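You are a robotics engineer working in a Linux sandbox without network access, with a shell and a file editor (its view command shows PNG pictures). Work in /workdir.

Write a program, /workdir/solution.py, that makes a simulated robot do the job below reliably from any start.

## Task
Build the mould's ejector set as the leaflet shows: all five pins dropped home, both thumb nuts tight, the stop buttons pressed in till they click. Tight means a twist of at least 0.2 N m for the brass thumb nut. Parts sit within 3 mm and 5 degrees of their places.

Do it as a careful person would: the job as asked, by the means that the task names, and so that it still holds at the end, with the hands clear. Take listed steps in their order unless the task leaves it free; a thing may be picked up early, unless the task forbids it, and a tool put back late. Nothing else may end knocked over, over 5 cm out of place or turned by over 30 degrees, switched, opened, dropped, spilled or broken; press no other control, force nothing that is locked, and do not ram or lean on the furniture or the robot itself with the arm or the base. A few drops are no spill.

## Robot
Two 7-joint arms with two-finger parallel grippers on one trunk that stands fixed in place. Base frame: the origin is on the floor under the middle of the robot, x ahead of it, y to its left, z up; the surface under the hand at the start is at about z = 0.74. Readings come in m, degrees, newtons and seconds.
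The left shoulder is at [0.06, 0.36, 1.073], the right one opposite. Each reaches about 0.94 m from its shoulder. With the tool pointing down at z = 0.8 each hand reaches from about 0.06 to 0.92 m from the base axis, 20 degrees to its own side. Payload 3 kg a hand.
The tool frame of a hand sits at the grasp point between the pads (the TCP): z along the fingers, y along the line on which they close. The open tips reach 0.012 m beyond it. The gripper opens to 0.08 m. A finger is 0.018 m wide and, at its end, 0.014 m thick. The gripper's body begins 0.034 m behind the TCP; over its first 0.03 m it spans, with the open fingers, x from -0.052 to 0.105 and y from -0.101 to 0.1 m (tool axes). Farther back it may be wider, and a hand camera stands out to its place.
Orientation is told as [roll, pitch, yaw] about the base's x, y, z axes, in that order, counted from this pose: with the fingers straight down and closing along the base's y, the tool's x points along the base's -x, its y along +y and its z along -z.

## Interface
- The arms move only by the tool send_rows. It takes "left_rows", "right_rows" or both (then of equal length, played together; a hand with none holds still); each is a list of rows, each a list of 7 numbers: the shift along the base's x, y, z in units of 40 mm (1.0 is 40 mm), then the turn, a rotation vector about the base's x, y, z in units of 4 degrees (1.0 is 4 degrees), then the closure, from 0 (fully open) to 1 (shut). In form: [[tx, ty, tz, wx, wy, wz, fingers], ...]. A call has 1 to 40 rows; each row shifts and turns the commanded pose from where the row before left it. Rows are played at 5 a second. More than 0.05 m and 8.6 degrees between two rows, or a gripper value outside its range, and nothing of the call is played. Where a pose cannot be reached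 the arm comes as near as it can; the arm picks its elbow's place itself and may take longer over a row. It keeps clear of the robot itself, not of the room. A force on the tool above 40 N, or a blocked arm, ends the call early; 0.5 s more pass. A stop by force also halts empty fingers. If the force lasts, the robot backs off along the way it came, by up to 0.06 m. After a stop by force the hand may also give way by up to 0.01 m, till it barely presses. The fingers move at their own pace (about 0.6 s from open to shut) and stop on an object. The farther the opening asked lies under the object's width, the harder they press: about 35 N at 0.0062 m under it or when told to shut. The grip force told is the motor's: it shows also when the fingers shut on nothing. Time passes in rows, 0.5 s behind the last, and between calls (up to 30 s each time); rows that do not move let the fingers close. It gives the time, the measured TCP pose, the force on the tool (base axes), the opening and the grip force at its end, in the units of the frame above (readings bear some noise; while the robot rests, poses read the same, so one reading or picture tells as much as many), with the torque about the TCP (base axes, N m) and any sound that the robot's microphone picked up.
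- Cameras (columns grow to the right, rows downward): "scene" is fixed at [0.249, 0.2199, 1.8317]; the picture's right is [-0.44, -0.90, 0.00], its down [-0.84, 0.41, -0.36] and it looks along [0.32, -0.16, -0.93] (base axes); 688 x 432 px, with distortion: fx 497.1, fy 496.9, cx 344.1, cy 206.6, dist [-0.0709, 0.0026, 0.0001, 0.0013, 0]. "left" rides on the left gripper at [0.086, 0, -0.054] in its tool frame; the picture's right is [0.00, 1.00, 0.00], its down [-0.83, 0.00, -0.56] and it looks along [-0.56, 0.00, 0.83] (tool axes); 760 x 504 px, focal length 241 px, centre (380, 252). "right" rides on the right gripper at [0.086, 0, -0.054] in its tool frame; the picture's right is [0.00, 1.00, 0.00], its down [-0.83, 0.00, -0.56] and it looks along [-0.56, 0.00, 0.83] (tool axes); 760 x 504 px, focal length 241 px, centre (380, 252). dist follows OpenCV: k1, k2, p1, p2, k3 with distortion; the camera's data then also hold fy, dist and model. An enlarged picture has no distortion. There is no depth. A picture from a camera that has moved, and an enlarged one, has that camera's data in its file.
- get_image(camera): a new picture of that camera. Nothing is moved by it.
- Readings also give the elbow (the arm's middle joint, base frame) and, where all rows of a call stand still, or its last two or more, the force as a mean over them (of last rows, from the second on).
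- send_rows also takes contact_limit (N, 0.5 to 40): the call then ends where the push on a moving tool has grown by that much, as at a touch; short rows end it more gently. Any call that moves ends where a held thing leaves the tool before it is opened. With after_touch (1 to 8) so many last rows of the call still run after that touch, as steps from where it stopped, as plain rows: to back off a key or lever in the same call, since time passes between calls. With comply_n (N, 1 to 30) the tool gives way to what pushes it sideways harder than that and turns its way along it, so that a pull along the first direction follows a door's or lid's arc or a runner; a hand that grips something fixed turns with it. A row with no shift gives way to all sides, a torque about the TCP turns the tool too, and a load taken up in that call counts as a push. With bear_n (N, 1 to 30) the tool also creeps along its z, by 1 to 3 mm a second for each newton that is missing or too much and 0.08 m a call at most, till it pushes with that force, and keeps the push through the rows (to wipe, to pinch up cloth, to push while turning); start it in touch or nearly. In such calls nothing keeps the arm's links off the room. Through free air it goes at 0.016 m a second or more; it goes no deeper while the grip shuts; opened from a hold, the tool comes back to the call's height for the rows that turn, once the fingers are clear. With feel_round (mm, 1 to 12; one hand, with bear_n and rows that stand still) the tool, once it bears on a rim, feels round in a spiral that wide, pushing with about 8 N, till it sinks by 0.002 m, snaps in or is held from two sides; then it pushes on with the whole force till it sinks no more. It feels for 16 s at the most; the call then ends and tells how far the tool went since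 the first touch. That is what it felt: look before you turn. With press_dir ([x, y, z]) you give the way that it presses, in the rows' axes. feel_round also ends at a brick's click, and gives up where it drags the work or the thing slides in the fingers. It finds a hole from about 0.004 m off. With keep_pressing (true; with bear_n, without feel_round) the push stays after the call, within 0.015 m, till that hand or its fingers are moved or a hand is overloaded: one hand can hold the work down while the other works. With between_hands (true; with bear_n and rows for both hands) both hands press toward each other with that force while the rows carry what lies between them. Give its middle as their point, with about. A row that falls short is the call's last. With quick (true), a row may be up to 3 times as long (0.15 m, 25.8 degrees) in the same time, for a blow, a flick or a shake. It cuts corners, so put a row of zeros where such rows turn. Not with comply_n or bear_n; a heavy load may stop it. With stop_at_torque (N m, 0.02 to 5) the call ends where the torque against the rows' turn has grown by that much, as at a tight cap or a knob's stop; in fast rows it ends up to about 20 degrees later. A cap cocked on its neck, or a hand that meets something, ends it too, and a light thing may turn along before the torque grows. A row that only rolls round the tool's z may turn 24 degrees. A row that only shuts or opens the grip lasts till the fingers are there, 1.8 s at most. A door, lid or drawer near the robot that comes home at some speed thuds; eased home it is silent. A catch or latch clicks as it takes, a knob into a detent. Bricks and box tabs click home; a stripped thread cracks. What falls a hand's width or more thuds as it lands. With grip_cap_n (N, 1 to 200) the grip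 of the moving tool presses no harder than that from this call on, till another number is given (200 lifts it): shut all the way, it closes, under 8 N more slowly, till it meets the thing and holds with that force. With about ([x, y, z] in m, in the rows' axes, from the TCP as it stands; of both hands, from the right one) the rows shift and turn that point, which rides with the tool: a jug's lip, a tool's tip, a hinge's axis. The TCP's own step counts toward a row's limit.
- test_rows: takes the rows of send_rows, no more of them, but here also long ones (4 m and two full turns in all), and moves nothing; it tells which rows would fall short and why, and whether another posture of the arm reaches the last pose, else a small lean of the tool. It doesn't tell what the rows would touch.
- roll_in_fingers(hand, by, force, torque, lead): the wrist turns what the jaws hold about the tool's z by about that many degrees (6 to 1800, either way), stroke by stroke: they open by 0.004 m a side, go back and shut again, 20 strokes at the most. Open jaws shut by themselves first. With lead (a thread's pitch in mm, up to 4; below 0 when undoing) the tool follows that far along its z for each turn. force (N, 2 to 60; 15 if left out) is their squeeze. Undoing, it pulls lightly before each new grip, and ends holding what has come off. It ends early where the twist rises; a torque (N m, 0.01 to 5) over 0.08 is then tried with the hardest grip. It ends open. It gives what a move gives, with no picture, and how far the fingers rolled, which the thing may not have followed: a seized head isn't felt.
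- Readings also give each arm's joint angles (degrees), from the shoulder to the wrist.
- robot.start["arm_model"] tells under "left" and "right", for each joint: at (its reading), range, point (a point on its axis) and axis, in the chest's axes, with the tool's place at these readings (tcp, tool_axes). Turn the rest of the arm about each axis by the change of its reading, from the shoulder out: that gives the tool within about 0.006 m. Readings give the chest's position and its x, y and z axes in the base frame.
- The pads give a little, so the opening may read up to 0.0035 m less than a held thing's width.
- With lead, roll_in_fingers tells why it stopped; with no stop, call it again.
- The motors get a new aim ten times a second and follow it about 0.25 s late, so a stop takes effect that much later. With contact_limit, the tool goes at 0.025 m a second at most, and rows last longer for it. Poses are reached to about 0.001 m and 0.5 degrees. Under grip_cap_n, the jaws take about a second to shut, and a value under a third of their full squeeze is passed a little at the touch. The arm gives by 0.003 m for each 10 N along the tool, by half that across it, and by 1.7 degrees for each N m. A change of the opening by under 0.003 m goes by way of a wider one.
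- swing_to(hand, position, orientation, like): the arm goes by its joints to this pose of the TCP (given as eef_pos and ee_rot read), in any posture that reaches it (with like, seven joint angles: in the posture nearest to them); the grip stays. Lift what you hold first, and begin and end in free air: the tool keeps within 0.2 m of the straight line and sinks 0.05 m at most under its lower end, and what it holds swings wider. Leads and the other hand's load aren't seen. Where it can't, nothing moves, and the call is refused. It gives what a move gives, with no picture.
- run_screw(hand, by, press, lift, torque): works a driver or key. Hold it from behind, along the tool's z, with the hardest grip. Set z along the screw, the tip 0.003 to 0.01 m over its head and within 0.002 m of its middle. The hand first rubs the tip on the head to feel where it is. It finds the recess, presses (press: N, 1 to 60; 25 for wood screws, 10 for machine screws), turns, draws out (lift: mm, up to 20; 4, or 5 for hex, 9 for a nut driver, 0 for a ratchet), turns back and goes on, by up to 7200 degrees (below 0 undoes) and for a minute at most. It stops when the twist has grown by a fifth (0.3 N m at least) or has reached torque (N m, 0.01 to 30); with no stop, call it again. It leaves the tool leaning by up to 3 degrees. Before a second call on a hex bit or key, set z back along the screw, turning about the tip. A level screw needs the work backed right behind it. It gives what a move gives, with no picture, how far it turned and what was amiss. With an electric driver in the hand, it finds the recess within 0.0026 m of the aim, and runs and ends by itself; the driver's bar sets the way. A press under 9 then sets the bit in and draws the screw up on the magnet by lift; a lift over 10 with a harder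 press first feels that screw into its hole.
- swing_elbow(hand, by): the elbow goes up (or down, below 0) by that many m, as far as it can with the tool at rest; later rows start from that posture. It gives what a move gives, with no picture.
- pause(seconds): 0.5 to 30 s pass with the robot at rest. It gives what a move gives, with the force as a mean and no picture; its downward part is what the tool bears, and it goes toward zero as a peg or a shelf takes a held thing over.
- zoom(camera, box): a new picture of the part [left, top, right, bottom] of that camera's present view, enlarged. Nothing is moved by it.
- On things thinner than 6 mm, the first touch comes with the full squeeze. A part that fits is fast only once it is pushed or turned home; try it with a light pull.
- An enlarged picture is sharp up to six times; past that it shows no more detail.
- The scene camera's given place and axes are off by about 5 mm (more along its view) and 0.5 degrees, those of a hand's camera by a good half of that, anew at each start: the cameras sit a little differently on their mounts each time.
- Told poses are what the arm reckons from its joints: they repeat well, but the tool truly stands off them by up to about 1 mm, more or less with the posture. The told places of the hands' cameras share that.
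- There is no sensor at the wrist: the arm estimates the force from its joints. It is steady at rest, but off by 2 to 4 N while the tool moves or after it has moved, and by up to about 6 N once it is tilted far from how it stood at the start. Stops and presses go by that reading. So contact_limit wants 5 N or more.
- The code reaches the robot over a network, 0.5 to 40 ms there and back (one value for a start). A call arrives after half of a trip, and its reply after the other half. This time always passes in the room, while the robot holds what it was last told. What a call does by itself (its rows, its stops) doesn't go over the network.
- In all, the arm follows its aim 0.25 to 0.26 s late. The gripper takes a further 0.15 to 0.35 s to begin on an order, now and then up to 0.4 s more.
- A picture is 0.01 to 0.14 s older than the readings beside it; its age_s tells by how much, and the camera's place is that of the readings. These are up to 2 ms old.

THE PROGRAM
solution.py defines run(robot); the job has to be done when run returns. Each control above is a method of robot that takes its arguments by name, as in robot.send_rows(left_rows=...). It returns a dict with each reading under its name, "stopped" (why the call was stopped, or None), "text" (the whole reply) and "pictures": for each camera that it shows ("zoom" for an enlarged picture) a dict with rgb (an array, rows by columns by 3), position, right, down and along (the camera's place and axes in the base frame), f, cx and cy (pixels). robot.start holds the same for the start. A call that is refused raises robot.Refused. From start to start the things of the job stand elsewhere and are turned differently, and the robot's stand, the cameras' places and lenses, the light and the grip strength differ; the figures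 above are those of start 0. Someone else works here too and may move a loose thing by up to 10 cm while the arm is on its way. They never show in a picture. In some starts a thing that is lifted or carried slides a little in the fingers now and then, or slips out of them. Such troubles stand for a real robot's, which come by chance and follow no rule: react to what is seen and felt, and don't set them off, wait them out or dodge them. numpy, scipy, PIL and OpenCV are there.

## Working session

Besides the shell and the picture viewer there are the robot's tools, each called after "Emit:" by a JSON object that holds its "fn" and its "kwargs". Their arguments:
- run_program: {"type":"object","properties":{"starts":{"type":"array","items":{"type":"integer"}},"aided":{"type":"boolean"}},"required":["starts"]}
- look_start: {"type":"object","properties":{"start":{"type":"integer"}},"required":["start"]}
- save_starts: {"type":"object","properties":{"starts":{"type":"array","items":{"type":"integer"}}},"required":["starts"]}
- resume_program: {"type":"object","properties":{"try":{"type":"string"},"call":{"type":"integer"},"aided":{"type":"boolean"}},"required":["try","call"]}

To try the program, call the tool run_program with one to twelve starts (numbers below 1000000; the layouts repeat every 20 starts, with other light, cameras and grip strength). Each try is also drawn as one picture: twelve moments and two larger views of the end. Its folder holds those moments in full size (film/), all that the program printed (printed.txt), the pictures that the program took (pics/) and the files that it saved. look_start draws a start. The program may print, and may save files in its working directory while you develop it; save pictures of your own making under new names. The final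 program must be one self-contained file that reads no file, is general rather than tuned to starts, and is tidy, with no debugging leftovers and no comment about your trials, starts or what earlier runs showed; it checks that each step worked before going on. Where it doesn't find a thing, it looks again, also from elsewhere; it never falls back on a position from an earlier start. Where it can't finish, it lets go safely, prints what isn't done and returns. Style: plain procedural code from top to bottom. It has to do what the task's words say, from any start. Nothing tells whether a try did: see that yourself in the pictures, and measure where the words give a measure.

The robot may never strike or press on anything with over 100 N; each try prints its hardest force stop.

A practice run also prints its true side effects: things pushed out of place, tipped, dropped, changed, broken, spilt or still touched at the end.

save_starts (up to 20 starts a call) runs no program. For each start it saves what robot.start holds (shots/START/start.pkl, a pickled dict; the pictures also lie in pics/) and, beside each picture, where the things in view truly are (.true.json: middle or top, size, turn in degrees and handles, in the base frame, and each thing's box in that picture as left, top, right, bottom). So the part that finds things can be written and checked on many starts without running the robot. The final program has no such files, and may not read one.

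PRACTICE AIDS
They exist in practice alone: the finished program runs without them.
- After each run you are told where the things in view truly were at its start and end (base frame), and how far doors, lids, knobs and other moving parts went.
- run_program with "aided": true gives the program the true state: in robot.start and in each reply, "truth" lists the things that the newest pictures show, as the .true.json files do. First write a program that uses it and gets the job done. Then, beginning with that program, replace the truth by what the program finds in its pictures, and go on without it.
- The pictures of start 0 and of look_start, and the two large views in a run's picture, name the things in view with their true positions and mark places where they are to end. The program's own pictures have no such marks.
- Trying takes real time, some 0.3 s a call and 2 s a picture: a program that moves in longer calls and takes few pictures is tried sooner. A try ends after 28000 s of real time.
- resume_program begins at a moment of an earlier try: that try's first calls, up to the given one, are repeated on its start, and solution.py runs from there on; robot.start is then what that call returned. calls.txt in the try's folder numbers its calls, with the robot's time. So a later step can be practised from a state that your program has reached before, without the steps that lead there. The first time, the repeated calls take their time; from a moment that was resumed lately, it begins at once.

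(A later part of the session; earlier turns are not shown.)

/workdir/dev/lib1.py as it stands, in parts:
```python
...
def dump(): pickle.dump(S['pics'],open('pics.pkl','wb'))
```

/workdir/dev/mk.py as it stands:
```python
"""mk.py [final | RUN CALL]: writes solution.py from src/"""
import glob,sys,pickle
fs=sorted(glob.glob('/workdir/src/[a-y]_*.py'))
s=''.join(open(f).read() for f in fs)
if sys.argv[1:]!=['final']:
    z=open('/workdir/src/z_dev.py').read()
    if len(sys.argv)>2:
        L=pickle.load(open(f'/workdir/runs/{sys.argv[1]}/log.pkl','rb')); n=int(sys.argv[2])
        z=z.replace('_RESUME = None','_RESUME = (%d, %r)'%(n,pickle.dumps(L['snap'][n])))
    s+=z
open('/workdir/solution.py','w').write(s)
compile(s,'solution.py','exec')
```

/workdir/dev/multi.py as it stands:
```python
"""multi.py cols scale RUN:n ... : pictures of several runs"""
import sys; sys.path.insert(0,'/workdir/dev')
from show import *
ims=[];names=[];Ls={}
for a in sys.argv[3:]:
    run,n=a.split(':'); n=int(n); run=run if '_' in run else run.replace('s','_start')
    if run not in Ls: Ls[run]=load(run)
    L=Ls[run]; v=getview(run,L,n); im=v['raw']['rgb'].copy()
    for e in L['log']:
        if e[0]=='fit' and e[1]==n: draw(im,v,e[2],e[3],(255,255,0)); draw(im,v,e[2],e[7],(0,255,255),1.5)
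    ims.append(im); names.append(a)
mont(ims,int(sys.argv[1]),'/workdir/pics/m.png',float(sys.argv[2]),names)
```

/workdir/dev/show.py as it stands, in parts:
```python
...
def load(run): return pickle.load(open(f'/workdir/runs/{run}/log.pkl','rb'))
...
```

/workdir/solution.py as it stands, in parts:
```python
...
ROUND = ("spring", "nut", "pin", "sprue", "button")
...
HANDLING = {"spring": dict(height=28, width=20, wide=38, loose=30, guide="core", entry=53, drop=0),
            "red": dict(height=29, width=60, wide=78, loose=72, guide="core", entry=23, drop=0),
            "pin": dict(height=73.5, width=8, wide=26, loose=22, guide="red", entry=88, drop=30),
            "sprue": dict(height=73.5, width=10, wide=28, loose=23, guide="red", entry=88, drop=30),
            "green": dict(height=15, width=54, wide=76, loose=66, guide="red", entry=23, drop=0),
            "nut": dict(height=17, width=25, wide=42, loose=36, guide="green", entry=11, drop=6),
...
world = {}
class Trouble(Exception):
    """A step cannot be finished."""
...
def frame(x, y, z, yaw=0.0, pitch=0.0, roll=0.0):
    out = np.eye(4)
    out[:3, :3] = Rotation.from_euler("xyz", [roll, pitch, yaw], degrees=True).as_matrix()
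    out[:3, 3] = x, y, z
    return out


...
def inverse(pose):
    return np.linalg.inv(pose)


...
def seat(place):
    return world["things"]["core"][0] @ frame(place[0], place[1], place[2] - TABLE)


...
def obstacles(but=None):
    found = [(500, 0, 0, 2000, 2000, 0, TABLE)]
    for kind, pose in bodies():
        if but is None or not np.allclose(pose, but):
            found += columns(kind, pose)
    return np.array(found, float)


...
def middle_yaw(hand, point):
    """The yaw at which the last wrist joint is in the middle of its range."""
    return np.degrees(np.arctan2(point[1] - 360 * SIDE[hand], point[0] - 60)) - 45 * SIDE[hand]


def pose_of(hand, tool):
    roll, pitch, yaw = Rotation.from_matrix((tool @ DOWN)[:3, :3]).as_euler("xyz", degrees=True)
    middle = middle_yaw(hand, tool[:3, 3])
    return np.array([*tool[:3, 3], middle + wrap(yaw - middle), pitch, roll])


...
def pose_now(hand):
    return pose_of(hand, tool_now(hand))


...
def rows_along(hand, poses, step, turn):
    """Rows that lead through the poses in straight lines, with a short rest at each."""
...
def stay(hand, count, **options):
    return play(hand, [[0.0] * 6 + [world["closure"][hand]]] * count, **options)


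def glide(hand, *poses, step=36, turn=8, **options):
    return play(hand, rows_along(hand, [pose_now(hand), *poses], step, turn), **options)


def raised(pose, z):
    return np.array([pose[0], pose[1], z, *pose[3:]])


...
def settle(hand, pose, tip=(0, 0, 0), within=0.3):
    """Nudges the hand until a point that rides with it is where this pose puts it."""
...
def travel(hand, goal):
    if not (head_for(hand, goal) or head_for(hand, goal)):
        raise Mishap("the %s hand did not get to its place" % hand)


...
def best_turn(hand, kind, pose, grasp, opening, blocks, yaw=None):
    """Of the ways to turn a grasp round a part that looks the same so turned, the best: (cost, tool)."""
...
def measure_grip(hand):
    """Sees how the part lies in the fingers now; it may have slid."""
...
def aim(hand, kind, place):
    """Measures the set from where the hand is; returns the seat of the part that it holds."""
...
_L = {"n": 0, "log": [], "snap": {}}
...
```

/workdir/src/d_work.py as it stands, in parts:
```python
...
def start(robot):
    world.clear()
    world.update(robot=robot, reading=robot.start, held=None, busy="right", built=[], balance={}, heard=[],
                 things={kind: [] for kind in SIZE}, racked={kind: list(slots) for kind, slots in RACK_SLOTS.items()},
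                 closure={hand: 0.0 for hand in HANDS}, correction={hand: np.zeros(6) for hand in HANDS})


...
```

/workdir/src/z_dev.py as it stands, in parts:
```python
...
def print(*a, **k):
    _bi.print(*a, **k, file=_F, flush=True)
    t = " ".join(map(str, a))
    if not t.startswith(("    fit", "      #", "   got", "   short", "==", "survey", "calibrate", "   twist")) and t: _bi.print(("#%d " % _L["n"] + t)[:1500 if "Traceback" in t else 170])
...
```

```bash
cd /workdir; grep -h "calibrate" runs/024_start*/detail.txt | cut -c1-200; grep "fit.*\(core\|held\)" runs/024_start32/detail.txt | head -40 | cut -c1-150; python3 dev/multi.py 2 1.0 024s32:451 024s32:453 024s32:432 024s38:394
```

```text
calibrate left [  0.33   2.95   2.33   0.04  -0.03  -0.11 624.99  25.78   3.51] rms 0.12 20
calibrate right [  4.61  -3.74   2.32  -0.19  -0.15  -0.05 624.93  26.44   3.57] rms 0.08 20
calibrate left [  0.13   0.26   2.24  -0.1   -0.01   0.47 609.59 -75.07  76.95] rms 0.09 20
calibrate right [  4.51  -0.6   -1.2    0.02  -0.11  -0.24 609.47 -75.35  76.89] rms 0.07 19
calibrate left [  1.95  -0.36  -0.08   0.09  -0.01  -0.29 506.54  13.57  97.42] rms 0.06 20
calibrate right [  0.8    1.09   2.99  -0.17   0.07  -0.1  507.53  14.12  97.52] rms 0.06 20
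calibrate left [ -0.87  -2.97   1.26   0.23   0.1    0.09 490.54 -22.05 -10.6 ] rms 0.13 20
calibrate right [ -2.19   2.46  -3.9   -0.05   0.24   0.19 490.64 -22.19 -10.65] rms 0.06 20
calibrate left [ -0.68  -1.    -4.53  -0.02   0.06   0.32 492.23 -85.95 -81.25] rms 0.08 20
calibrate right [  0.11  -2.88   2.32  -0.03  -0.22   0.28 491.71 -87.18 -81.43] rms 0.03 20
calibrate left [   1.06    5.59   -6.05    0.53    0.34   -0.67  497.99  -55.55 -176.09] rms 0.18 20
calibrate right [   0.03    0.16    0.35    0.36    0.03    0.09  497.43  -55.73 -176.75] rms 0.05 20
calibrate left [ -1.97   1.39   3.21   0.18   0.03   0.09 549.02 -21.74 -95.03] rms 0.07 20
calibrate right [  2.98  -1.91   2.23   0.06  -0.04  -0.24 548.56 -22.14 -94.91] rms 0.06 20
calibrate left [ -0.14  -0.17  -0.75   0.04  -0.13  -0.15 524.3  -11.16 174.1 ] rms 0.07 20
calibrate right [  2.95   0.79   2.19  -0.23   0.14  -0.08 524.36 -11.22 174.1 ] rms 0.06 20
calibrate left [ -1.62  -1.78   4.04   0.15  -0.15   0.21 526.49  86.92 -97.77] rms 0.04 20
calibrate right [  3.09  -1.    -3.39  -0.13  -0.15  -0.03 527.    86.19 -97.73] rms 0.04 20
calibrate left [  2.53   0.51   0.46   0.4    0.4    0.05 532.39 -53.55 179.87] rms 0.06 20
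calibrate right [ -1.34   1.8   -1.1    0.17   0.04  -0.14 531.94 -52.66 179.77] rms 0.05 20
calibrate left [  2.1   -1.27   1.78  -0.36  -0.11   0.58 438.68 -81.38  -9.7 ] rms 0.06 20
calibrate right [  1.39  -1.82   0.99  -0.28  -0.34  -0.06 439.11 -81.44  -9.6 ] rms 0.11 20
calibrate left [ -0.39  -0.46   0.7   -0.    -0.07   0.4  528.3  -15.22 133.49] rms 0.12 20
calibrate right [  2.06   0.39  -4.16   0.11   0.    -0.12 528.22 -15.04 133.52] rms 0.10 20
    fit #43 core [-0.39  0.01 -0.96] [0.   0.   0.02] share 0.89 [497.8 -55.7 739. ] 0.4s
    fit #44 spring held [-0.  0.  0.] [ 0.  0. -0.] share 0.00 [427.5 -58.8 877.7] 0.0s
    fit #64 core [-0.57  0.3   0.29] [0.   0.   0.27] share 0.69 [498.  -56.  740.3] 0.3s
    fit #65 spring held [0. 0. 0.] [0. 0. 0.] share 0.00 [567.9 -51.4 877.8] 0.0s
    fit #101 core [ 0.26 -0.72 -0.3 ] [0.   0.   0.82] share 0.82 [497.1 -55.  739.7] 0.3s
    fit #103 red held [-0.93  0.89  0.14] [0.58 0.61 0.06] share 0.94 [497.5 -56.4 877.9] 0.3s
    fit #124 pin held [-1.5   0.24  0.79] [ 0.    0.66 -0.  ] share 0.84 [458.  -74.2 866.4] 0.0s
    fit #147 pin held [-0.92  0.23  0.53] [0.   0.07 0.  ] share 0.88 [455.4 -40.5 866.7] 0.0s
    fit #165 pin held [-0.74 -0.06  0.54] [-0.   -0.02  0.  ] share 0.84 [537.3 -69.4 866.1] 0.0s
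    fit #185 pin held [-0.5   0.11  0.46] [-0.    0.14 -0.  ] share 0.86 [536.9 -36.1 866.8] 0.0s
    fit #204 sprue held [-1.28  0.12  0.97] [0.   0.68 0.  ] share 0.81 [498.  -55.1 866.3] 0.1s
    fit #224 green held [ 0.13  0.94 -0.25] [ 0.4   0.7  -0.06] share 0.92 [498.2 -53.9 890.8] 0.3s
    fit #247 nut held [-0. -0.  0.] [ 0.  0. -0.] share 0.00 [470.7 -57.4 890.1] 0.0s
    fit #319 nut held [ 0.  0. -0.] [-0.  0. -0.] share 0.00 [524.5 -54.  890. ] 0.0s
    fit #395 button held [-1.57  0.15  1.34] [-0.    0.04 -0.  ] share 0.75 [422.6 -42.3 877.3] 0.0s
    fit #412 button held [-1.79  0.16  1.32] [-0.    0.15 -0.  ] share 0.82 [570.7 -66.9 877.3] 0.0s
    fit #432 core [ 0.4  -0.97 -0.99] [0.   0.   0.49] share 0.71 [497.  -54.8 739. ] 0.3s
    fit #434 rail held [-0.35  0.96  0.58] [ 0.01  0.43 -0.45] share 0.95 [ 499.8 -108.1  837.4] 0.2s
    fit #451 core [-2.49  0.03 -0.15] [0.   0.   0.56] share 0.65 [499.9 -55.6 739.9] 0.3s
    fit #453 rail held [-1.02  0.9   0.48] [ 0.    0.02 -0.46] share 0.98 [495.8  -1.3 839.3] 0.2s
    fit #462 rail held [ 0.04 -0.05  0.34] [0.01 0.53 0.02] share 0.98 [496.3  -0.6 835.6] 0.2s
    fit #471 rail held [-0.09  0.08 -0.33] [ 0.01  0.11 -0.1 ] share 1.00 [496.7  -1.3 836.3] 0.2s
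    fit #480 rail held [-0.01 -0.03  0.15] [0.   0.14 0.03] share 0.97 [497.8  -0.6 835.3] 0.2s
    fit #489 rail held [-0.03  0.   -0.15] [ 0.   -0.07 -0.02] share 0.95 [495.4  -1.1 835.4] 0.2s
    fit #495 rail held [0.08 0.02 3.93] [ 0.03 -0.21 -0.02] share 0.98 [495.7  -1.9 831.8] 0.2s
    fit #504 rail held [-0.02 -0.01 -0.12] [ 0.05  0.15 -0.  ] share 0.96 [496.4   0.2 835.7] 0.2s
    fit #509 rail held [-0.02  0.02 -0.04] [ 0.03 -0.05  0.  ] share 0.97 [497.8  -0.7 835.4] 0.2s
```

View /workdir/pics/m.png

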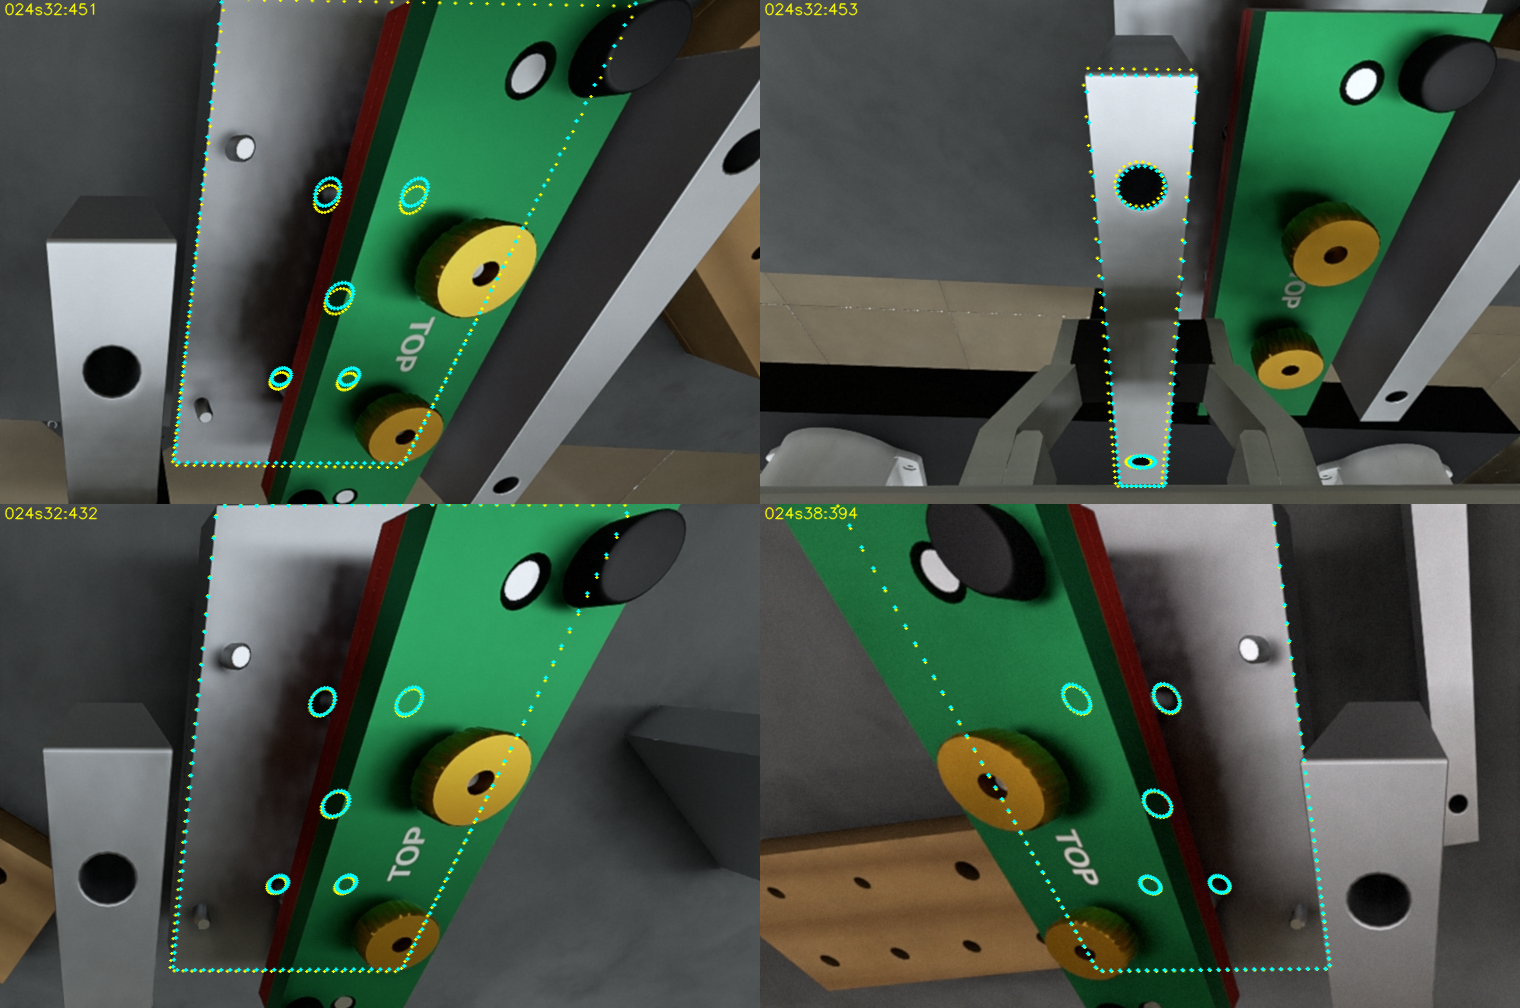

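```bash
cd /workdir; cat dev/calls.py; python3 dev/calls.py 024_start23 408 414 left | cut -c1-260; python3 - <<'E'
import pickle,numpy as np
L=pickle.load(open('/workdir/runs/024_start23/log.pkl','rb'))
for e in L['log']:
    if e[0]=='call' and e[1] in (411,412): print(e[4]['text'][:900])
s=pickle.load(open('/workdir/shots/3/start.pkl','rb')) if __import__('os').path.exists('/workdir/shots/3/start.pkl') else None
if s: print(s['arm_model'])
E
cat > dev/nut3.py <<'E'
import pickle,sys,numpy as np
for run in sys.argv[1:]:
    L=pickle.load(open(f'/workdir/runs/{run}/log.pkl','rb')); tr={}
    for e in L['log']:
        if e[0]=='call':
            for x in e[4].get('truth',[]):
                if 'nut' in x['name'] and 0.872<x['centre'][2]<0.8812 and x['tilt']<2:
                    k=[q for q in tr if np.hypot(q[0]-x['centre'][0],q[1]-x['centre'][1])<0.01]
                    k=k[0] if k else tuple(x['centre'][:2]); tr.setdefault(k,[]).append((e[1],x['yaw'],x['centre'][2]))
    print(run,[(round(sum((a[1]-b[1]+30)%360-30 for a,b in zip(v,v[1:]))),v[-1][2]) for v in tr.values()])
E
python3 dev/nut3.py $(cd runs; ls -d 024*)
```

```text
"""calls.py RUN n0 n1 : readings per call"""
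import pickle,sys,numpy as np
np.set_printoptions(precision=1,suppress=True,linewidth=200)
L=pickle.load(open(f'/workdir/runs/{sys.argv[1]}/log.pkl','rb')); a,b=int(sys.argv[2]),int(sys.argv[3])
hands=sys.argv[4:] or ['left','right']
for e in L['log']:
    if e[0]=='call' and a<=e[1]<=b:
        r=e[4]; s=''
        for h in hands:
            if h+'_eef_pos' in r:
                s+=' %s %s %s w%.1f F%s J%s'%(h[0],1000*np.array(r[h+'_eef_pos']),np.array(r[h+'_ee_rot']),1000*r[h+'_width'],np.array(r[h+'_contact_force']),np.array(r[h+'_joint angles']).round().astype(int))
        ex=[l for l in r['text'].split('\n') if not l.startswith(("left","right","chest","clock")) and l.strip()]
        print(e[1],e[2][:6],e[3],'t%.0f'%r.get('clock',0),s,'|'.join(ex)[:150] if e[2]!='zoom' else '')
408 send_r {} t642  l [ 430.2  520.1 1080. ] [ 0.1 -0.1 -0.3] w65.8 F[ 1.9 -2.6 -1.7] J[  9 -30 -30 143 -16  64 -10] 
409 zoom {'camera': 'right', 'box': [0, 0, 543, 360]} t0  
410 send_r {} t647  l [ 430.3  520.  1080. ] [ 0.1 -0.1 -0.3] w65.8 F[ 0.8 -0.7 -0.6] J[  9 -30 -30 143 -16  64 -10] 
411 send_r {} t651  l [ 833.   399.5 1079.7] [ 0.1  0.  67.8] w39.8 F[ 0.6 -2.2 -2.3] J[  2  59 -19  26  16  96  62] 
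412 send_r {} t651  l [ 834.2  399.1 1079.5] [ 0.   0.  67.8] w39.8 F[-0.2 -2.1 -1.7] J[  2  59 -19  26  16  96  62] 
413 send_r {} t652  l [ 833.9  397.6 1079.3] [ 0.   0.  67.8] w39.8 F[ 2.7 -1.8  0.1] J[  2  57 -16  29  14  94  62] 
414 send_r {} t653  l [ 834.6  397.7 1078.6] [-0.1  0.  68.1] w39.8 F[ 0.4 -0.9 -1.7] J[  2  58 -14  29  12  94  63] 
clock: 650.6
left_eef_pos: [0.833, 0.3995, 1.0797]
left_ee_rot: [0.1, 0.0, 67.8]
left_contact_force: [0.6, -2.2, -2.3]
left_ft_torque: [0.35, -0.08, -0.14]
left_width: 0.0398
left_grip_force: 0.1
left_joint angles: [2.4, 59.2, -19.2, 26.0, 16.5, 96.1, 61.8]
left_elbow: [0.3719, 0.3739, 1.1682]
left hand out of reach, approached as far as the arm can: row 12 (row 12: the arm is stretched; short by 0.008 m and 1.0 degrees)
right_eef_pos: [0.43, -0.5199, 1.0799]
right_ee_rot: [0.2, -0.1, 0.0]
right_contact_force: [-1.0, -0.4, 1.0]
right_ft_torque: [-0.06, -0.06, -0.13]
right_width: 0.025
right_grip_force: 0.0
right_joint angles: [-16.3, -25.9, -6.6, 143.6, -3.0, 62.2, -20.9]
right_elbow: [-0.0039, -0.3509, 1.3929]
left joints allow a turn about the tool's z of: [270.0, -60.0]
chest position: [0.0001, 0.0001, 1.073]
chest axes: [[1.0, 0.0, 0.0], [0.0, 1.0, 0.0], [0.0, 0.0, 1.0]]
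clock: 651.3
left_eef_pos: [0.8342, 0.3991, 1.0795]
left_ee_rot: [0.0, 0.0, 67.8]
left_contact_force: [-0.2, -2.1, -1.7]
left_ft_torque: [0.32, -0.17, -0.14]
left_width: 0.0398
left_grip_force: 0.1
left_joint angles: [2.4, 59.1, -19.1, 26.3, 16.4, 95.8, 61.8]
left_elbow: [0.3721, 0.374, 1.169]
left hand out of reach, approached as far as the arm can: row 1 (row 1: the arm is stretched; short by 0.009 m and 1.0 degrees)
right_eef_pos: [0.43, -0.5201, 1.0798]
right_ee_rot: [0.2, -0.1, 0.0]
right_contact_force: [-1.4, -0.2, 0.9]
right_ft_torque: [-0.09, -0.07, -0.13]
right_width: 0.025
right_grip_force: 0.0
right_joint angles: [-16.3, -25.9, -6.6, 143.6, -3.0, 62.2, -20.9]
right_elbow: [-0.0039, -0.3509, 1.3929]
left joints allow a turn about the tool's z of: [270.0, -50.0]
chest position: [0.0001, 0.0001, 1.073]
chest axes: [[1.0, 0.0, 0.0], [0.0, 1.0, 0.0], [0.0, 0.0, 1.0]]
{'left': {'at': [9.75, -19.13, 28.74, 129.88, 9.78, 67.32, 33.33], 'range': [[-164.0, 164.0], [-99.0, 99.0], [-164.0, 164.0], [6.0, 174.0], [-164.0, 164.0], [-33.0, 179.0], [-209.0, 119.0]], 'point': [[0.06, 0.36, 0.0], [0.06, 0.36, 0.0], [-0.0421, 0.3775, 0.2986], [0.0186, 0.3269, 0.3223], [0.3331, 0.1032, 0.2493], [0.3331, 0.1032, 0.2493], [0.4067, 0.0549, 0.1423]], 'axis': [[0.0, 0.0, -1.0], [0.1693, 0.9856, 0.0], [0.323, -0.0555, -0.9448], [0.5963, 0.7872, 0.1576], [-0.7711, 0.5069, 0.3853], [0.5496, 0.8354, 0.0009], [-0.0008, -0.0005, 1.0]], 'slides': [False, False, False, False, False, False, False], 'tcp': [0.4068, 0.055, 0.0423], 'tool_axes': [[-1.0, 0.0002, -0.0008], [0.0002, 1.0, 0.0006], [0.0008, 0.0005, -1.0]]}, 'right': {'at': [1.18, -19.25, 0.16, 131.94, 0.05, 67.32, 1.29], 'range': [[-164.0, 164.0], [-99.0, 99.0], [-164.0, 164.0], [6.0, 174.0], [-164.0, 164.0], [-33.0, 179.0], [-209.0, 119.0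]], 'point': [[0.06, -0.36, 0.0], [0.06, -0.36, 0.0], [-0.0442, -0.3622, 0.2983], [0.0337, -0.3603, 0.3255], [0.4197, -0.3514, 0.2535], [0.4197, -0.3514, 0.2535], [0.5077, -0.3494, 0.1465]], 'axis': [[0.0, 0.0, 1.0], [-0.0206, 0.9998, 0.0], [-0.3296, -0.0068, 0.9441], [-0.0232, 0.9997, -0.0009], [0.9224, 0.0211, -0.3857], [-0.0229, 0.9997, -0.0002], [-0.0001, -0.0002, -1.0]], 'slides': [False, False, False, False, False, False, False], 'tcp': [0.5077, -0.3494, 0.0465], 'tool_axes': [[-1.0, -0.0003, 0.0001], [-0.0003, 1.0, -0.0002], [-0.0001, -0.0002, -1.0]]}}
024_start22 [(2189, 0.874), (2191, 0.874)]
024_start23 [(2178, 0.874), (2179, 0.874)]
024_start24 [(2185, 0.874), (2187, 0.874)]
024_start26 [(2185, 0.874), (2188, 0.874)]
024_start27 [(2180, 0.874), (2182, 0.874)]
024_start32 [(2181, 0.874), (2185, 0.874)]
024_start33 []
024_start34 [(2189, 0.874), (2193, 0.874)]
024_start36 []
024_start37 [(2185, 0.874), (2188, 0.874)]
024_start38 [(2191, 0.874), (2193, 0.874)]
024_start39 [(2195, 0.874), (2198, 0.874)]
```

```bash
cd /workdir; cat > dev/x_feel.py <<'E'

# ---- reach map and feel_round experiment
_rng = np.random.default_rng(1)
def insert(hand, kind, place):
    handling, held = HANDLING[kind], world["held"]
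    lowest = seat(place) @ frame(0, 0, handling["drop"])
    tool = best_turn(hand, kind, lowest, inverse(held["grip"]), handling["loose"], obstacles(), pose_now(hand)[3])[1]
    turn = inverse(lowest) @ tool @ held["grip"]
    def tool_at(goal, rise):
        return pose_of(hand, goal @ frame(0, 0, rise) @ turn @ inverse(held["grip"]))
    spot = tool_at(seat(place), handling["entry"] + 12)
    travel(hand, spot)
    goal = aim(hand, kind, place) if kind in ROUND else seat(place)
    rng = np.random.default_rng(_L["n"] + int(goal[0, 3]))
    ang = rng.uniform(0, 6.28); r = rng.uniform(2, 3.3)
    for attempt, (dx, dy) in enumerate([(r * np.cos(ang), r * np.sin(ang)), (0, 0), (0, 0), (0.7, 0), (-0.7, 0), (0, 0.7), (0, -0.7), (1.4, 0), (-1.4, 0)]):
        measure_grip(hand)
        nudge = [dx, dy, 0, 0, 0, 0]
        start, end = tool_at(goal, handling["entry"] + 3) + nudge, tool_at(goal, handling["drop"]) + nudge
        glide(hand, start)
        settle(hand, start, held["grip"][:3, 3])
        now = pose_now(hand)
        glide(hand, raised(now, end[2] - (0 if kind in ("pin", "sprue") else 3)), step=4, contact_limit=8)
        short = pose_now(hand)[2] - end[2]
        print("   short", kind, attempt, round(dx, 1), round(dy, 1), round(short, 1))
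        if short < {"button": 6, "nut": 2.5}.get(kind, 3):
            return goal
        if attempt == 0:
            t0 = world["reading"]["clock"]
            stay(hand, 3, bear_n=8, feel_round=4)
            print("   short feel", kind, (pose_now(hand) - end + nudge).round(1), "t %.1f" % (world["reading"]["clock"] - t0), world["reading"][hand + "_contact_force"])
            measure_grip(hand)
            if pose_now(hand)[2] - end[2] < {"button": 6, "nut": 2.5}.get(kind, 3):
                return goal
        glide(hand, raised(pose_now(hand), start[2] + 6), step=12)
    raise Trouble("the %s does not go in" % kind)

def _map():
    out = []
    hand = "left"
    travel(hand, np.array([480, 250, 1000, 0, 0, 0.]))
    rng = np.random.default_rng(int(world["things"]["core"][0][0, 3] * 100))
    for k in range(150):
        r, az = rng.uniform(220, 850), rng.uniform(-70, 40)
        p = np.array([60 + r * np.cos(np.radians(az)), 360 + r * np.sin(np.radians(az)), rng.choice([757, 800, 870])])
        if p[0] < 260: continue
        pose = np.array([*p, middle_yaw(hand, p) + rng.uniform(-170, 170), rng.choice([0, 25, -25, 45, -45, 45, -45, 62, -62]), 0])
        rows = [row for row in rows_along(hand, [pose_now(hand), raised(pose, pose[2] + 80), pose], 150, 30) if any(row[:6])]
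        t = world["robot"].test_rows(**{hand + "_rows": rows[:40]})["text"]
        out.append((pose, t))
    _pk.dump(out, open("map.pkl", "wb"))
_b2 = build
def build(kind, place):
    if not world.get("did"):
        world["did"] = True; _map()
    _b2(kind, place)
E
python3 dev/mk.py; cat dev/x_feel.py >> solution.py
```

```text
(no output)
```

Emit:
{"fn": "run_program", "kwargs": {"starts": [22,24,27,34,39], "aided": true}}

```text
start 22: the program ran to its end; ended at 212 s after 258 calls; force stops 0; side effects: none; picture: runs/025_start22/film.png
truly, at the start (base frame, m): mould core plate middle [0.626, 0.027, 0.803], turned 4.0 degrees; ejector pin middle [0.698, -0.183, 0.79], turned -85.0 degrees; ejector pin middle [0.702, -0.233, 0.79], turned -85.0 degrees; ejector pin middle [0.706, -0.283, 0.79], turned -85.0 degrees; ejector pin middle [0.71, -0.332, 0.79], turned -85.0 degrees; bronze sprue pin middle [0.649, -0.202, 0.79], turned -85.0 degrees; die spring middle [0.527, -0.46, 0.755], turned 27.0 degrees; spacer rail middle [0.608, 0.485, 0.771], turned 42.0 degrees; die spring middle [0.516, -0.256, 0.755], turned -138.0 degrees; spacer rail middle [0.626, 0.267, 0.771], turned 128.0 degrees; red retainer plate middle [0.56, 0.157, 0.757], turned -2.0 degrees; green back plate middle [0.398, 0.211, 0.746], turned -114.0 degrees; brass thumb nut middle [0.534, -0.108, 0.747], turned -173.0 degrees; black stop button middle [0.654, -0.267, 0.78], turned -85.0 degrees; brass thumb nut middle [0.434, -0.13, 0.747], turned 1.0 degrees; black stop button middle [0.659, -0.321, 0.78], turned -85.0 degrees
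truly, at the end (base frame, m): mould core plate middle [0.626, 0.027, 0.803], turned 4.0 degrees; ejector pin middle [0.698, -0.183, 0.79], turned -85.0 degrees; ejector pin middle [0.702, -0.233, 0.79], turned -85.0 degrees; ejector pin middle [0.706, -0.282, 0.79], turned -85.0 degrees; ejector pin middle [0.71, -0.332, 0.79], turned -85.0 degrees; bronze sprue pin middle [0.649, -0.202, 0.79], turned -85.0 degrees; die spring middle [0.622, -0.362, 0.749], turned -71.0 degrees; spacer rail middle [0.608, 0.485, 0.771], turned 42.0 degrees; die spring middle [0.555, 0.023, 0.828], turned -135.0 degrees; spacer rail middle [0.626, 0.267, 0.771], turned 128.0 degrees; red retainer plate middle [0.56, 0.157, 0.757], turned -2.0 degrees; green back plate middle [0.398, 0.211, 0.746], turned -114.0 degrees; brass thumb nut middle [0.534, -0.108, 0.747], turned -173.0 degrees; black stop button middle [0.654, -0.267, 0.78], turned -85.0 degrees; brass thumb nut middle [0.434, -0.13, 0.747], turned 1.0 degrees; black stop button middle [0.659, -0.321, 0.78], turned -85.0 degrees
#201    SLIP #201 the spring slipped out of the fingers [ 529. -459.  793.    0.    0.    0.] [ 607. -226.  905.    2.    0.    0.]
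#204       truth die spring [0.62, -0.365, 0.749] -57.0 90 [0.736, 0.763]
#204 Trying again: the spring slipped out of the fingers
#223 Trying again: the fingers did not close on the spring
#234 Trying again: the fingers did not close on the spring
#244 Trying again: the fingers did not close on the spring
#253 Trying again: the fingers did not close on the spring
#257 Trying again: the spring has moved
#257 Not done: the spring could not be put in
#258 calls 258 cpu 19 built 1

start 24: the program ran to its end; ended at 813 s after 641 calls; force stops 0; side effects: none; picture: runs/025_start24/film.png
truly, at the start (base frame, m): mould core plate middle [0.507, 0.014, 0.803], turned 98.0 degrees; ejector pin middle [0.616, -0.163, 0.79], turned -87.0 degrees; ejector pin middle [0.618, -0.213, 0.79], turned -87.0 degrees; ejector pin middle [0.621, -0.263, 0.79], turned -87.0 degrees; ejector pin middle [0.624, -0.312, 0.79], turned -87.0 degrees; bronze sprue pin middle [0.567, -0.18, 0.79], turned -87.0 degrees; die spring middle [0.612, 0.003, 0.755], turned 99.0 degrees; spacer rail middle [0.412, 0.485, 0.771], turned -60.0 degrees; die spring middle [0.495, -0.155, 0.755], turned -146.0 degrees; spacer rail middle [0.696, 0.374, 0.771], turned -23.0 degrees; red retainer plate middle [0.354, 0.071, 0.757], turned -111.0 degrees; green back plate middle [0.601, 0.251, 0.746], turned -170.0 degrees; brass thumb nut middle [0.462, -0.216, 0.747], turned -44.0 degrees; black stop button middle [0.57, -0.245, 0.78], turned -87.0 degrees; brass thumb nut middle [0.373, -0.212, 0.747], turned 62.0 degrees; black stop button middle [0.573, -0.3, 0.78], turned -87.0 degrees
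truly, at the end (base frame, m): mould core plate middle [0.507, 0.014, 0.803], turned 98.0 degrees; ejector pin middle [0.519, 0.056, 0.811], turned -17.0 degrees; ejector pin middle [0.485, 0.051, 0.811], turned -67.0 degrees; ejector pin middle [0.496, -0.028, 0.811], turned -87.0 degrees; bronze sprue pin middle [0.507, 0.014, 0.811], turned 23.0 degrees; die spring middle [0.498, 0.084, 0.828], turned 95.0 degrees; spacer rail middle [0.562, 0.021, 0.844], turned -82.0 degrees; die spring middle [0.516, -0.056, 0.828], turned -148.0 degrees; spacer rail middle [0.452, 0.006, 0.844], turned -82.0 degrees; red retainer plate middle [0.507, 0.014, 0.86], turned -82.0 degrees; green back plate middle [0.507, 0.014, 0.861], turned 97.0 degrees; brass thumb nut middle [0.504, 0.041, 0.874], turned -71.0 degrees; black stop button middle [0.514, 0.089, 0.867], turned 177.0 degrees; brass thumb nut middle [0.511, -0.013, 0.874], turned 30.0 degrees; black stop button middle [0.5, -0.06, 0.867], turned -83.0 degrees
#202 Trying again: the spring has moved
#204 Trying again: the spring is not where it was
#641 calls 641 cpu 42 built 15

start 27: the program ran to its end; ended at 258 s after 297 calls; force stops 0; side effects: mould pin2 is still touched; picture: runs/025_start27/film.png
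truly, at the start (base frame, m): mould core plate middle [0.492, -0.086, 0.803], turned -81.0 degrees; ejector pin middle [0.537, -0.24, 0.79], turned -85.0 degrees; ejector pin middle [0.541, -0.289, 0.79], turned -85.0 degrees; ejector pin middle [0.546, -0.339, 0.79], turned -85.0 degrees; ejector pin middle [0.55, -0.389, 0.79], turned -85.0 degrees; bronze sprue pin middle [0.488, -0.259, 0.79], turned -85.0 degrees; die spring middle [0.65, -0.346, 0.755], turned -154.0 degrees; spacer rail middle [0.465, 0.126, 0.771], turned 147.0 degrees; die spring middle [0.541, -0.508, 0.755], turned -121.0 degrees; spacer rail middle [0.357, 0.27, 0.771], turned -156.0 degrees; red retainer plate middle [0.338, -0.144, 0.757], turned 76.0 degrees; green back plate middle [0.307, 0.088, 0.746], turned -122.0 degrees; brass thumb nut middle [0.307, -0.316, 0.747], turned 148.0 degrees; black stop button middle [0.494, -0.324, 0.78], turned -85.0 degrees; brass thumb nut middle [0.651, -0.302, 0.747], turned 101.0 degrees; black stop button middle [0.499, -0.378, 0.78], turned -85.0 degrees
truly, at the end (base frame, m): mould core plate middle [0.492, -0.086, 0.803], turned -81.0 degrees; ejector pin middle [0.537, -0.24, 0.79], turned -85.0 degrees; ejector pin middle [0.541, -0.289, 0.79], turned -85.0 degrees; ejector pin middle [0.431, -0.519, 1.053], turned -135.0 degrees; ejector pin middle [0.55, -0.389, 0.79], turned -85.0 degrees; bronze sprue pin middle [0.488, -0.259, 0.79], turned -85.0 degrees; die spring middle [0.502, -0.155, 0.828], turned -154.0 degrees; spacer rail middle [0.465, 0.126, 0.771], turned 147.0 degrees; spacer rail middle [0.357, 0.27, 0.771], turned -156.0 degrees; red retainer plate middle [0.492, -0.087, 0.86], turned 99.0 degrees; green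 back plate middle [0.307, 0.088, 0.746], turned -122.0 degrees; brass thumb nut middle [0.307, -0.316, 0.747], turned 148.0 degrees; black stop button middle [0.494, -0.324, 0.78], turned -85.0 degrees; brass thumb nut middle [0.651, -0.302, 0.747], turned 101.0 degrees; black stop button middle [0.499, -0.378, 0.78], turned -85.0 degrees; pin block middle [0.519, -0.316, 0.76], turned -85.0 degrees
#296 Not done: the pin does not go in
#297 calls 297 cpu 16 built 3

start 34: the program ran to its end; ended at 838 s after 623 calls; force stops 0; side effects: none; picture: runs/025_start34/film.png
truly, at the start (base frame, m): mould core plate middle [0.524, -0.011, 0.803], turned 174.0 degrees; ejector pin middle [0.535, -0.182, 0.79], turned -80.0 degrees; ejector pin middle [0.544, -0.232, 0.79], turned -80.0 degrees; ejector pin middle [0.553, -0.281, 0.79], turned -80.0 degrees; ejector pin middle [0.562, -0.33, 0.79], turned -80.0 degrees; bronze sprue pin middle [0.488, -0.206, 0.79], turned -80.0 degrees; die spring middle [0.406, 0.139, 0.755], turned -172.0 degrees; spacer rail middle [0.309, 0.512, 0.771], turned -130.0 degrees; die spring middle [0.319, -0.148, 0.755], turned -37.0 degrees; spacer rail middle [0.631, 0.492, 0.771], turned -144.0 degrees; red retainer plate middle [0.561, 0.268, 0.757], turned -61.0 degrees; green back plate middle [0.412, 0.295, 0.746], turned -119.0 degrees; brass thumb nut middle [0.319, -0.332, 0.747], turned 174.0 degrees; black stop button middle [0.5, -0.27, 0.78], turned -80.0 degrees; brass thumb nut middle [0.389, 0.097, 0.747], turned 78.0 degrees; black stop button middle [0.51, -0.324, 0.78], turned -80.0 degrees
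truly, at the end (base frame, m): mould core plate middle [0.524, -0.011, 0.803], turned 174.0 degrees; ejector pin middle [0.486, 0.009, 0.811], turned -21.0 degrees; ejector pin middle [0.566, 0.001, 0.811], turned -143.0 degrees; bronze sprue pin middle [0.524, -0.012, 0.811], turned -159.0 degrees; die spring middle [0.455, -0.004, 0.828], turned -168.0 degrees; spacer rail middle [0.53, 0.044, 0.844], turned 174.0 degrees; die spring middle [0.595, -0.019, 0.828], turned -18.0 degrees; spacer rail middle [0.519, -0.066, 0.844], turned 174.0 degrees; red retainer plate middle [0.525, -0.012, 0.86], turned 174.0 degrees; green back plate middle [0.525, -0.012, 0.861], turned 174.0 degrees; brass thumb nut middle [0.551, -0.015, 0.874], turned 145.0 degrees; black stop button middle [0.454, 0.012, 0.867], turned 24.0 degrees; brass thumb nut middle [0.498, -0.009, 0.874], turned 51.0 degrees; black stop button middle [0.595, -0.036, 0.867], turned -76.0 degrees; pin block middle [0.525, -0.261, 0.76], turned -80.0 degrees
#197 Trying again: the spring has moved
#199 Trying again: the spring is not where it was
#591    SLIP #591 the rail slipped out of the fingers [309. 511. 803.  50.  12.   0.] [309. 512. 827.  50.  12.   0.]
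#594       truth spacer rail [0.317, 0.519, 0.771] -132.0 0 [0.74, 0.802]
#594 Trying again: the rail slipped out of the fingers
#623 calls 623 cpu 41 built 15

start 39: the program ran to its end; ended at 872 s after 673 calls; force stops 0; side effects: none; picture: runs/025_start39/film.png
truly, at the start (base frame, m): mould core plate middle [0.528, -0.016, 0.803], turned 134.0 degrees; ejector pin middle [0.683, -0.21, 0.79], turned -92.0 degrees; ejector pin middle [0.681, -0.26, 0.79], turned -92.0 degrees; ejector pin middle [0.679, -0.31, 0.79], turned -92.0 degrees; ejector pin middle [0.677, -0.36, 0.79], turned -92.0 degrees; bronze sprue pin middle [0.632, -0.223, 0.79], turned -92.0 degrees; die spring middle [0.694, 0.121, 0.755], turned -163.0 degrees; spacer rail middle [0.653, 0.47, 0.771], turned -165.0 degrees; die spring middle [0.578, -0.453, 0.755], turned -52.0 degrees; spacer rail middle [0.579, 0.381, 0.771], turned 168.0 degrees; red retainer plate middle [0.64, 0.193, 0.757], turned 8.0 degrees; green back plate middle [0.489, 0.298, 0.746], turned 170.0 degrees; brass thumb nut middle [0.549, -0.198, 0.747], turned -6.0 degrees; black stop button middle [0.63, -0.288, 0.78], turned -92.0 degrees; brass thumb nut middle [0.7, -0.075, 0.747], turned -126.0 degrees; black stop button middle [0.628, -0.343, 0.78], turned -92.0 degrees
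truly, at the end (base frame, m): mould core plate middle [0.528, -0.016, 0.803], turned 134.0 degrees; ejector pin middle [0.513, 0.025, 0.811], turned -62.0 degrees; ejector pin middle [0.568, -0.033, 0.811], turned -154.0 degrees; die spring middle [0.48, 0.036, 0.828], turned -154.0 degrees; spacer rail middle [0.568, 0.022, 0.844], turned 133.0 degrees; die spring middle [0.577, -0.066, 0.828], turned -48.0 degrees; spacer rail middle [0.489, -0.054, 0.844], turned 133.0 degrees; red retainer plate middle [0.528, -0.016, 0.86], turned -46.0 degrees; green back plate middle [0.528, -0.016, 0.861], turned 134.0 degrees; brass thumb nut middle [0.51, 0.004, 0.874], turned -34.0 degrees; black stop button middle [0.49, 0.048, 0.867], turned -146.0 degrees; brass thumb nut middle [0.547, -0.035, 0.874], turned -162.0 degrees; black stop button middle [0.567, -0.08, 0.867], turned -87.0 degrees
#615    SLIP #615 the rail slipped out of the fingers [654. 471. 826.  15.  -0.   0.] [580.  87. 899. -37.  -0.   0.]
#618       truth spacer rail [0.607, 0.232, 0.771] 162.0 0 [0.74, 0.802]
#618 Trying again: the rail slipped out of the fingers
#636    SLIP #636 the rail slipped out of the fingers [607. 232. 801. -18.  -0.  -0.] [608. 233. 826. -18.  -0.  -0.]
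#639       truth spacer rail [0.606, 0.231, 0.771] 162.0 0 [0.74, 0.802]
#639 Trying again: the rail slipped out of the fingers
#673 calls 673 cpu 43 built 15
```

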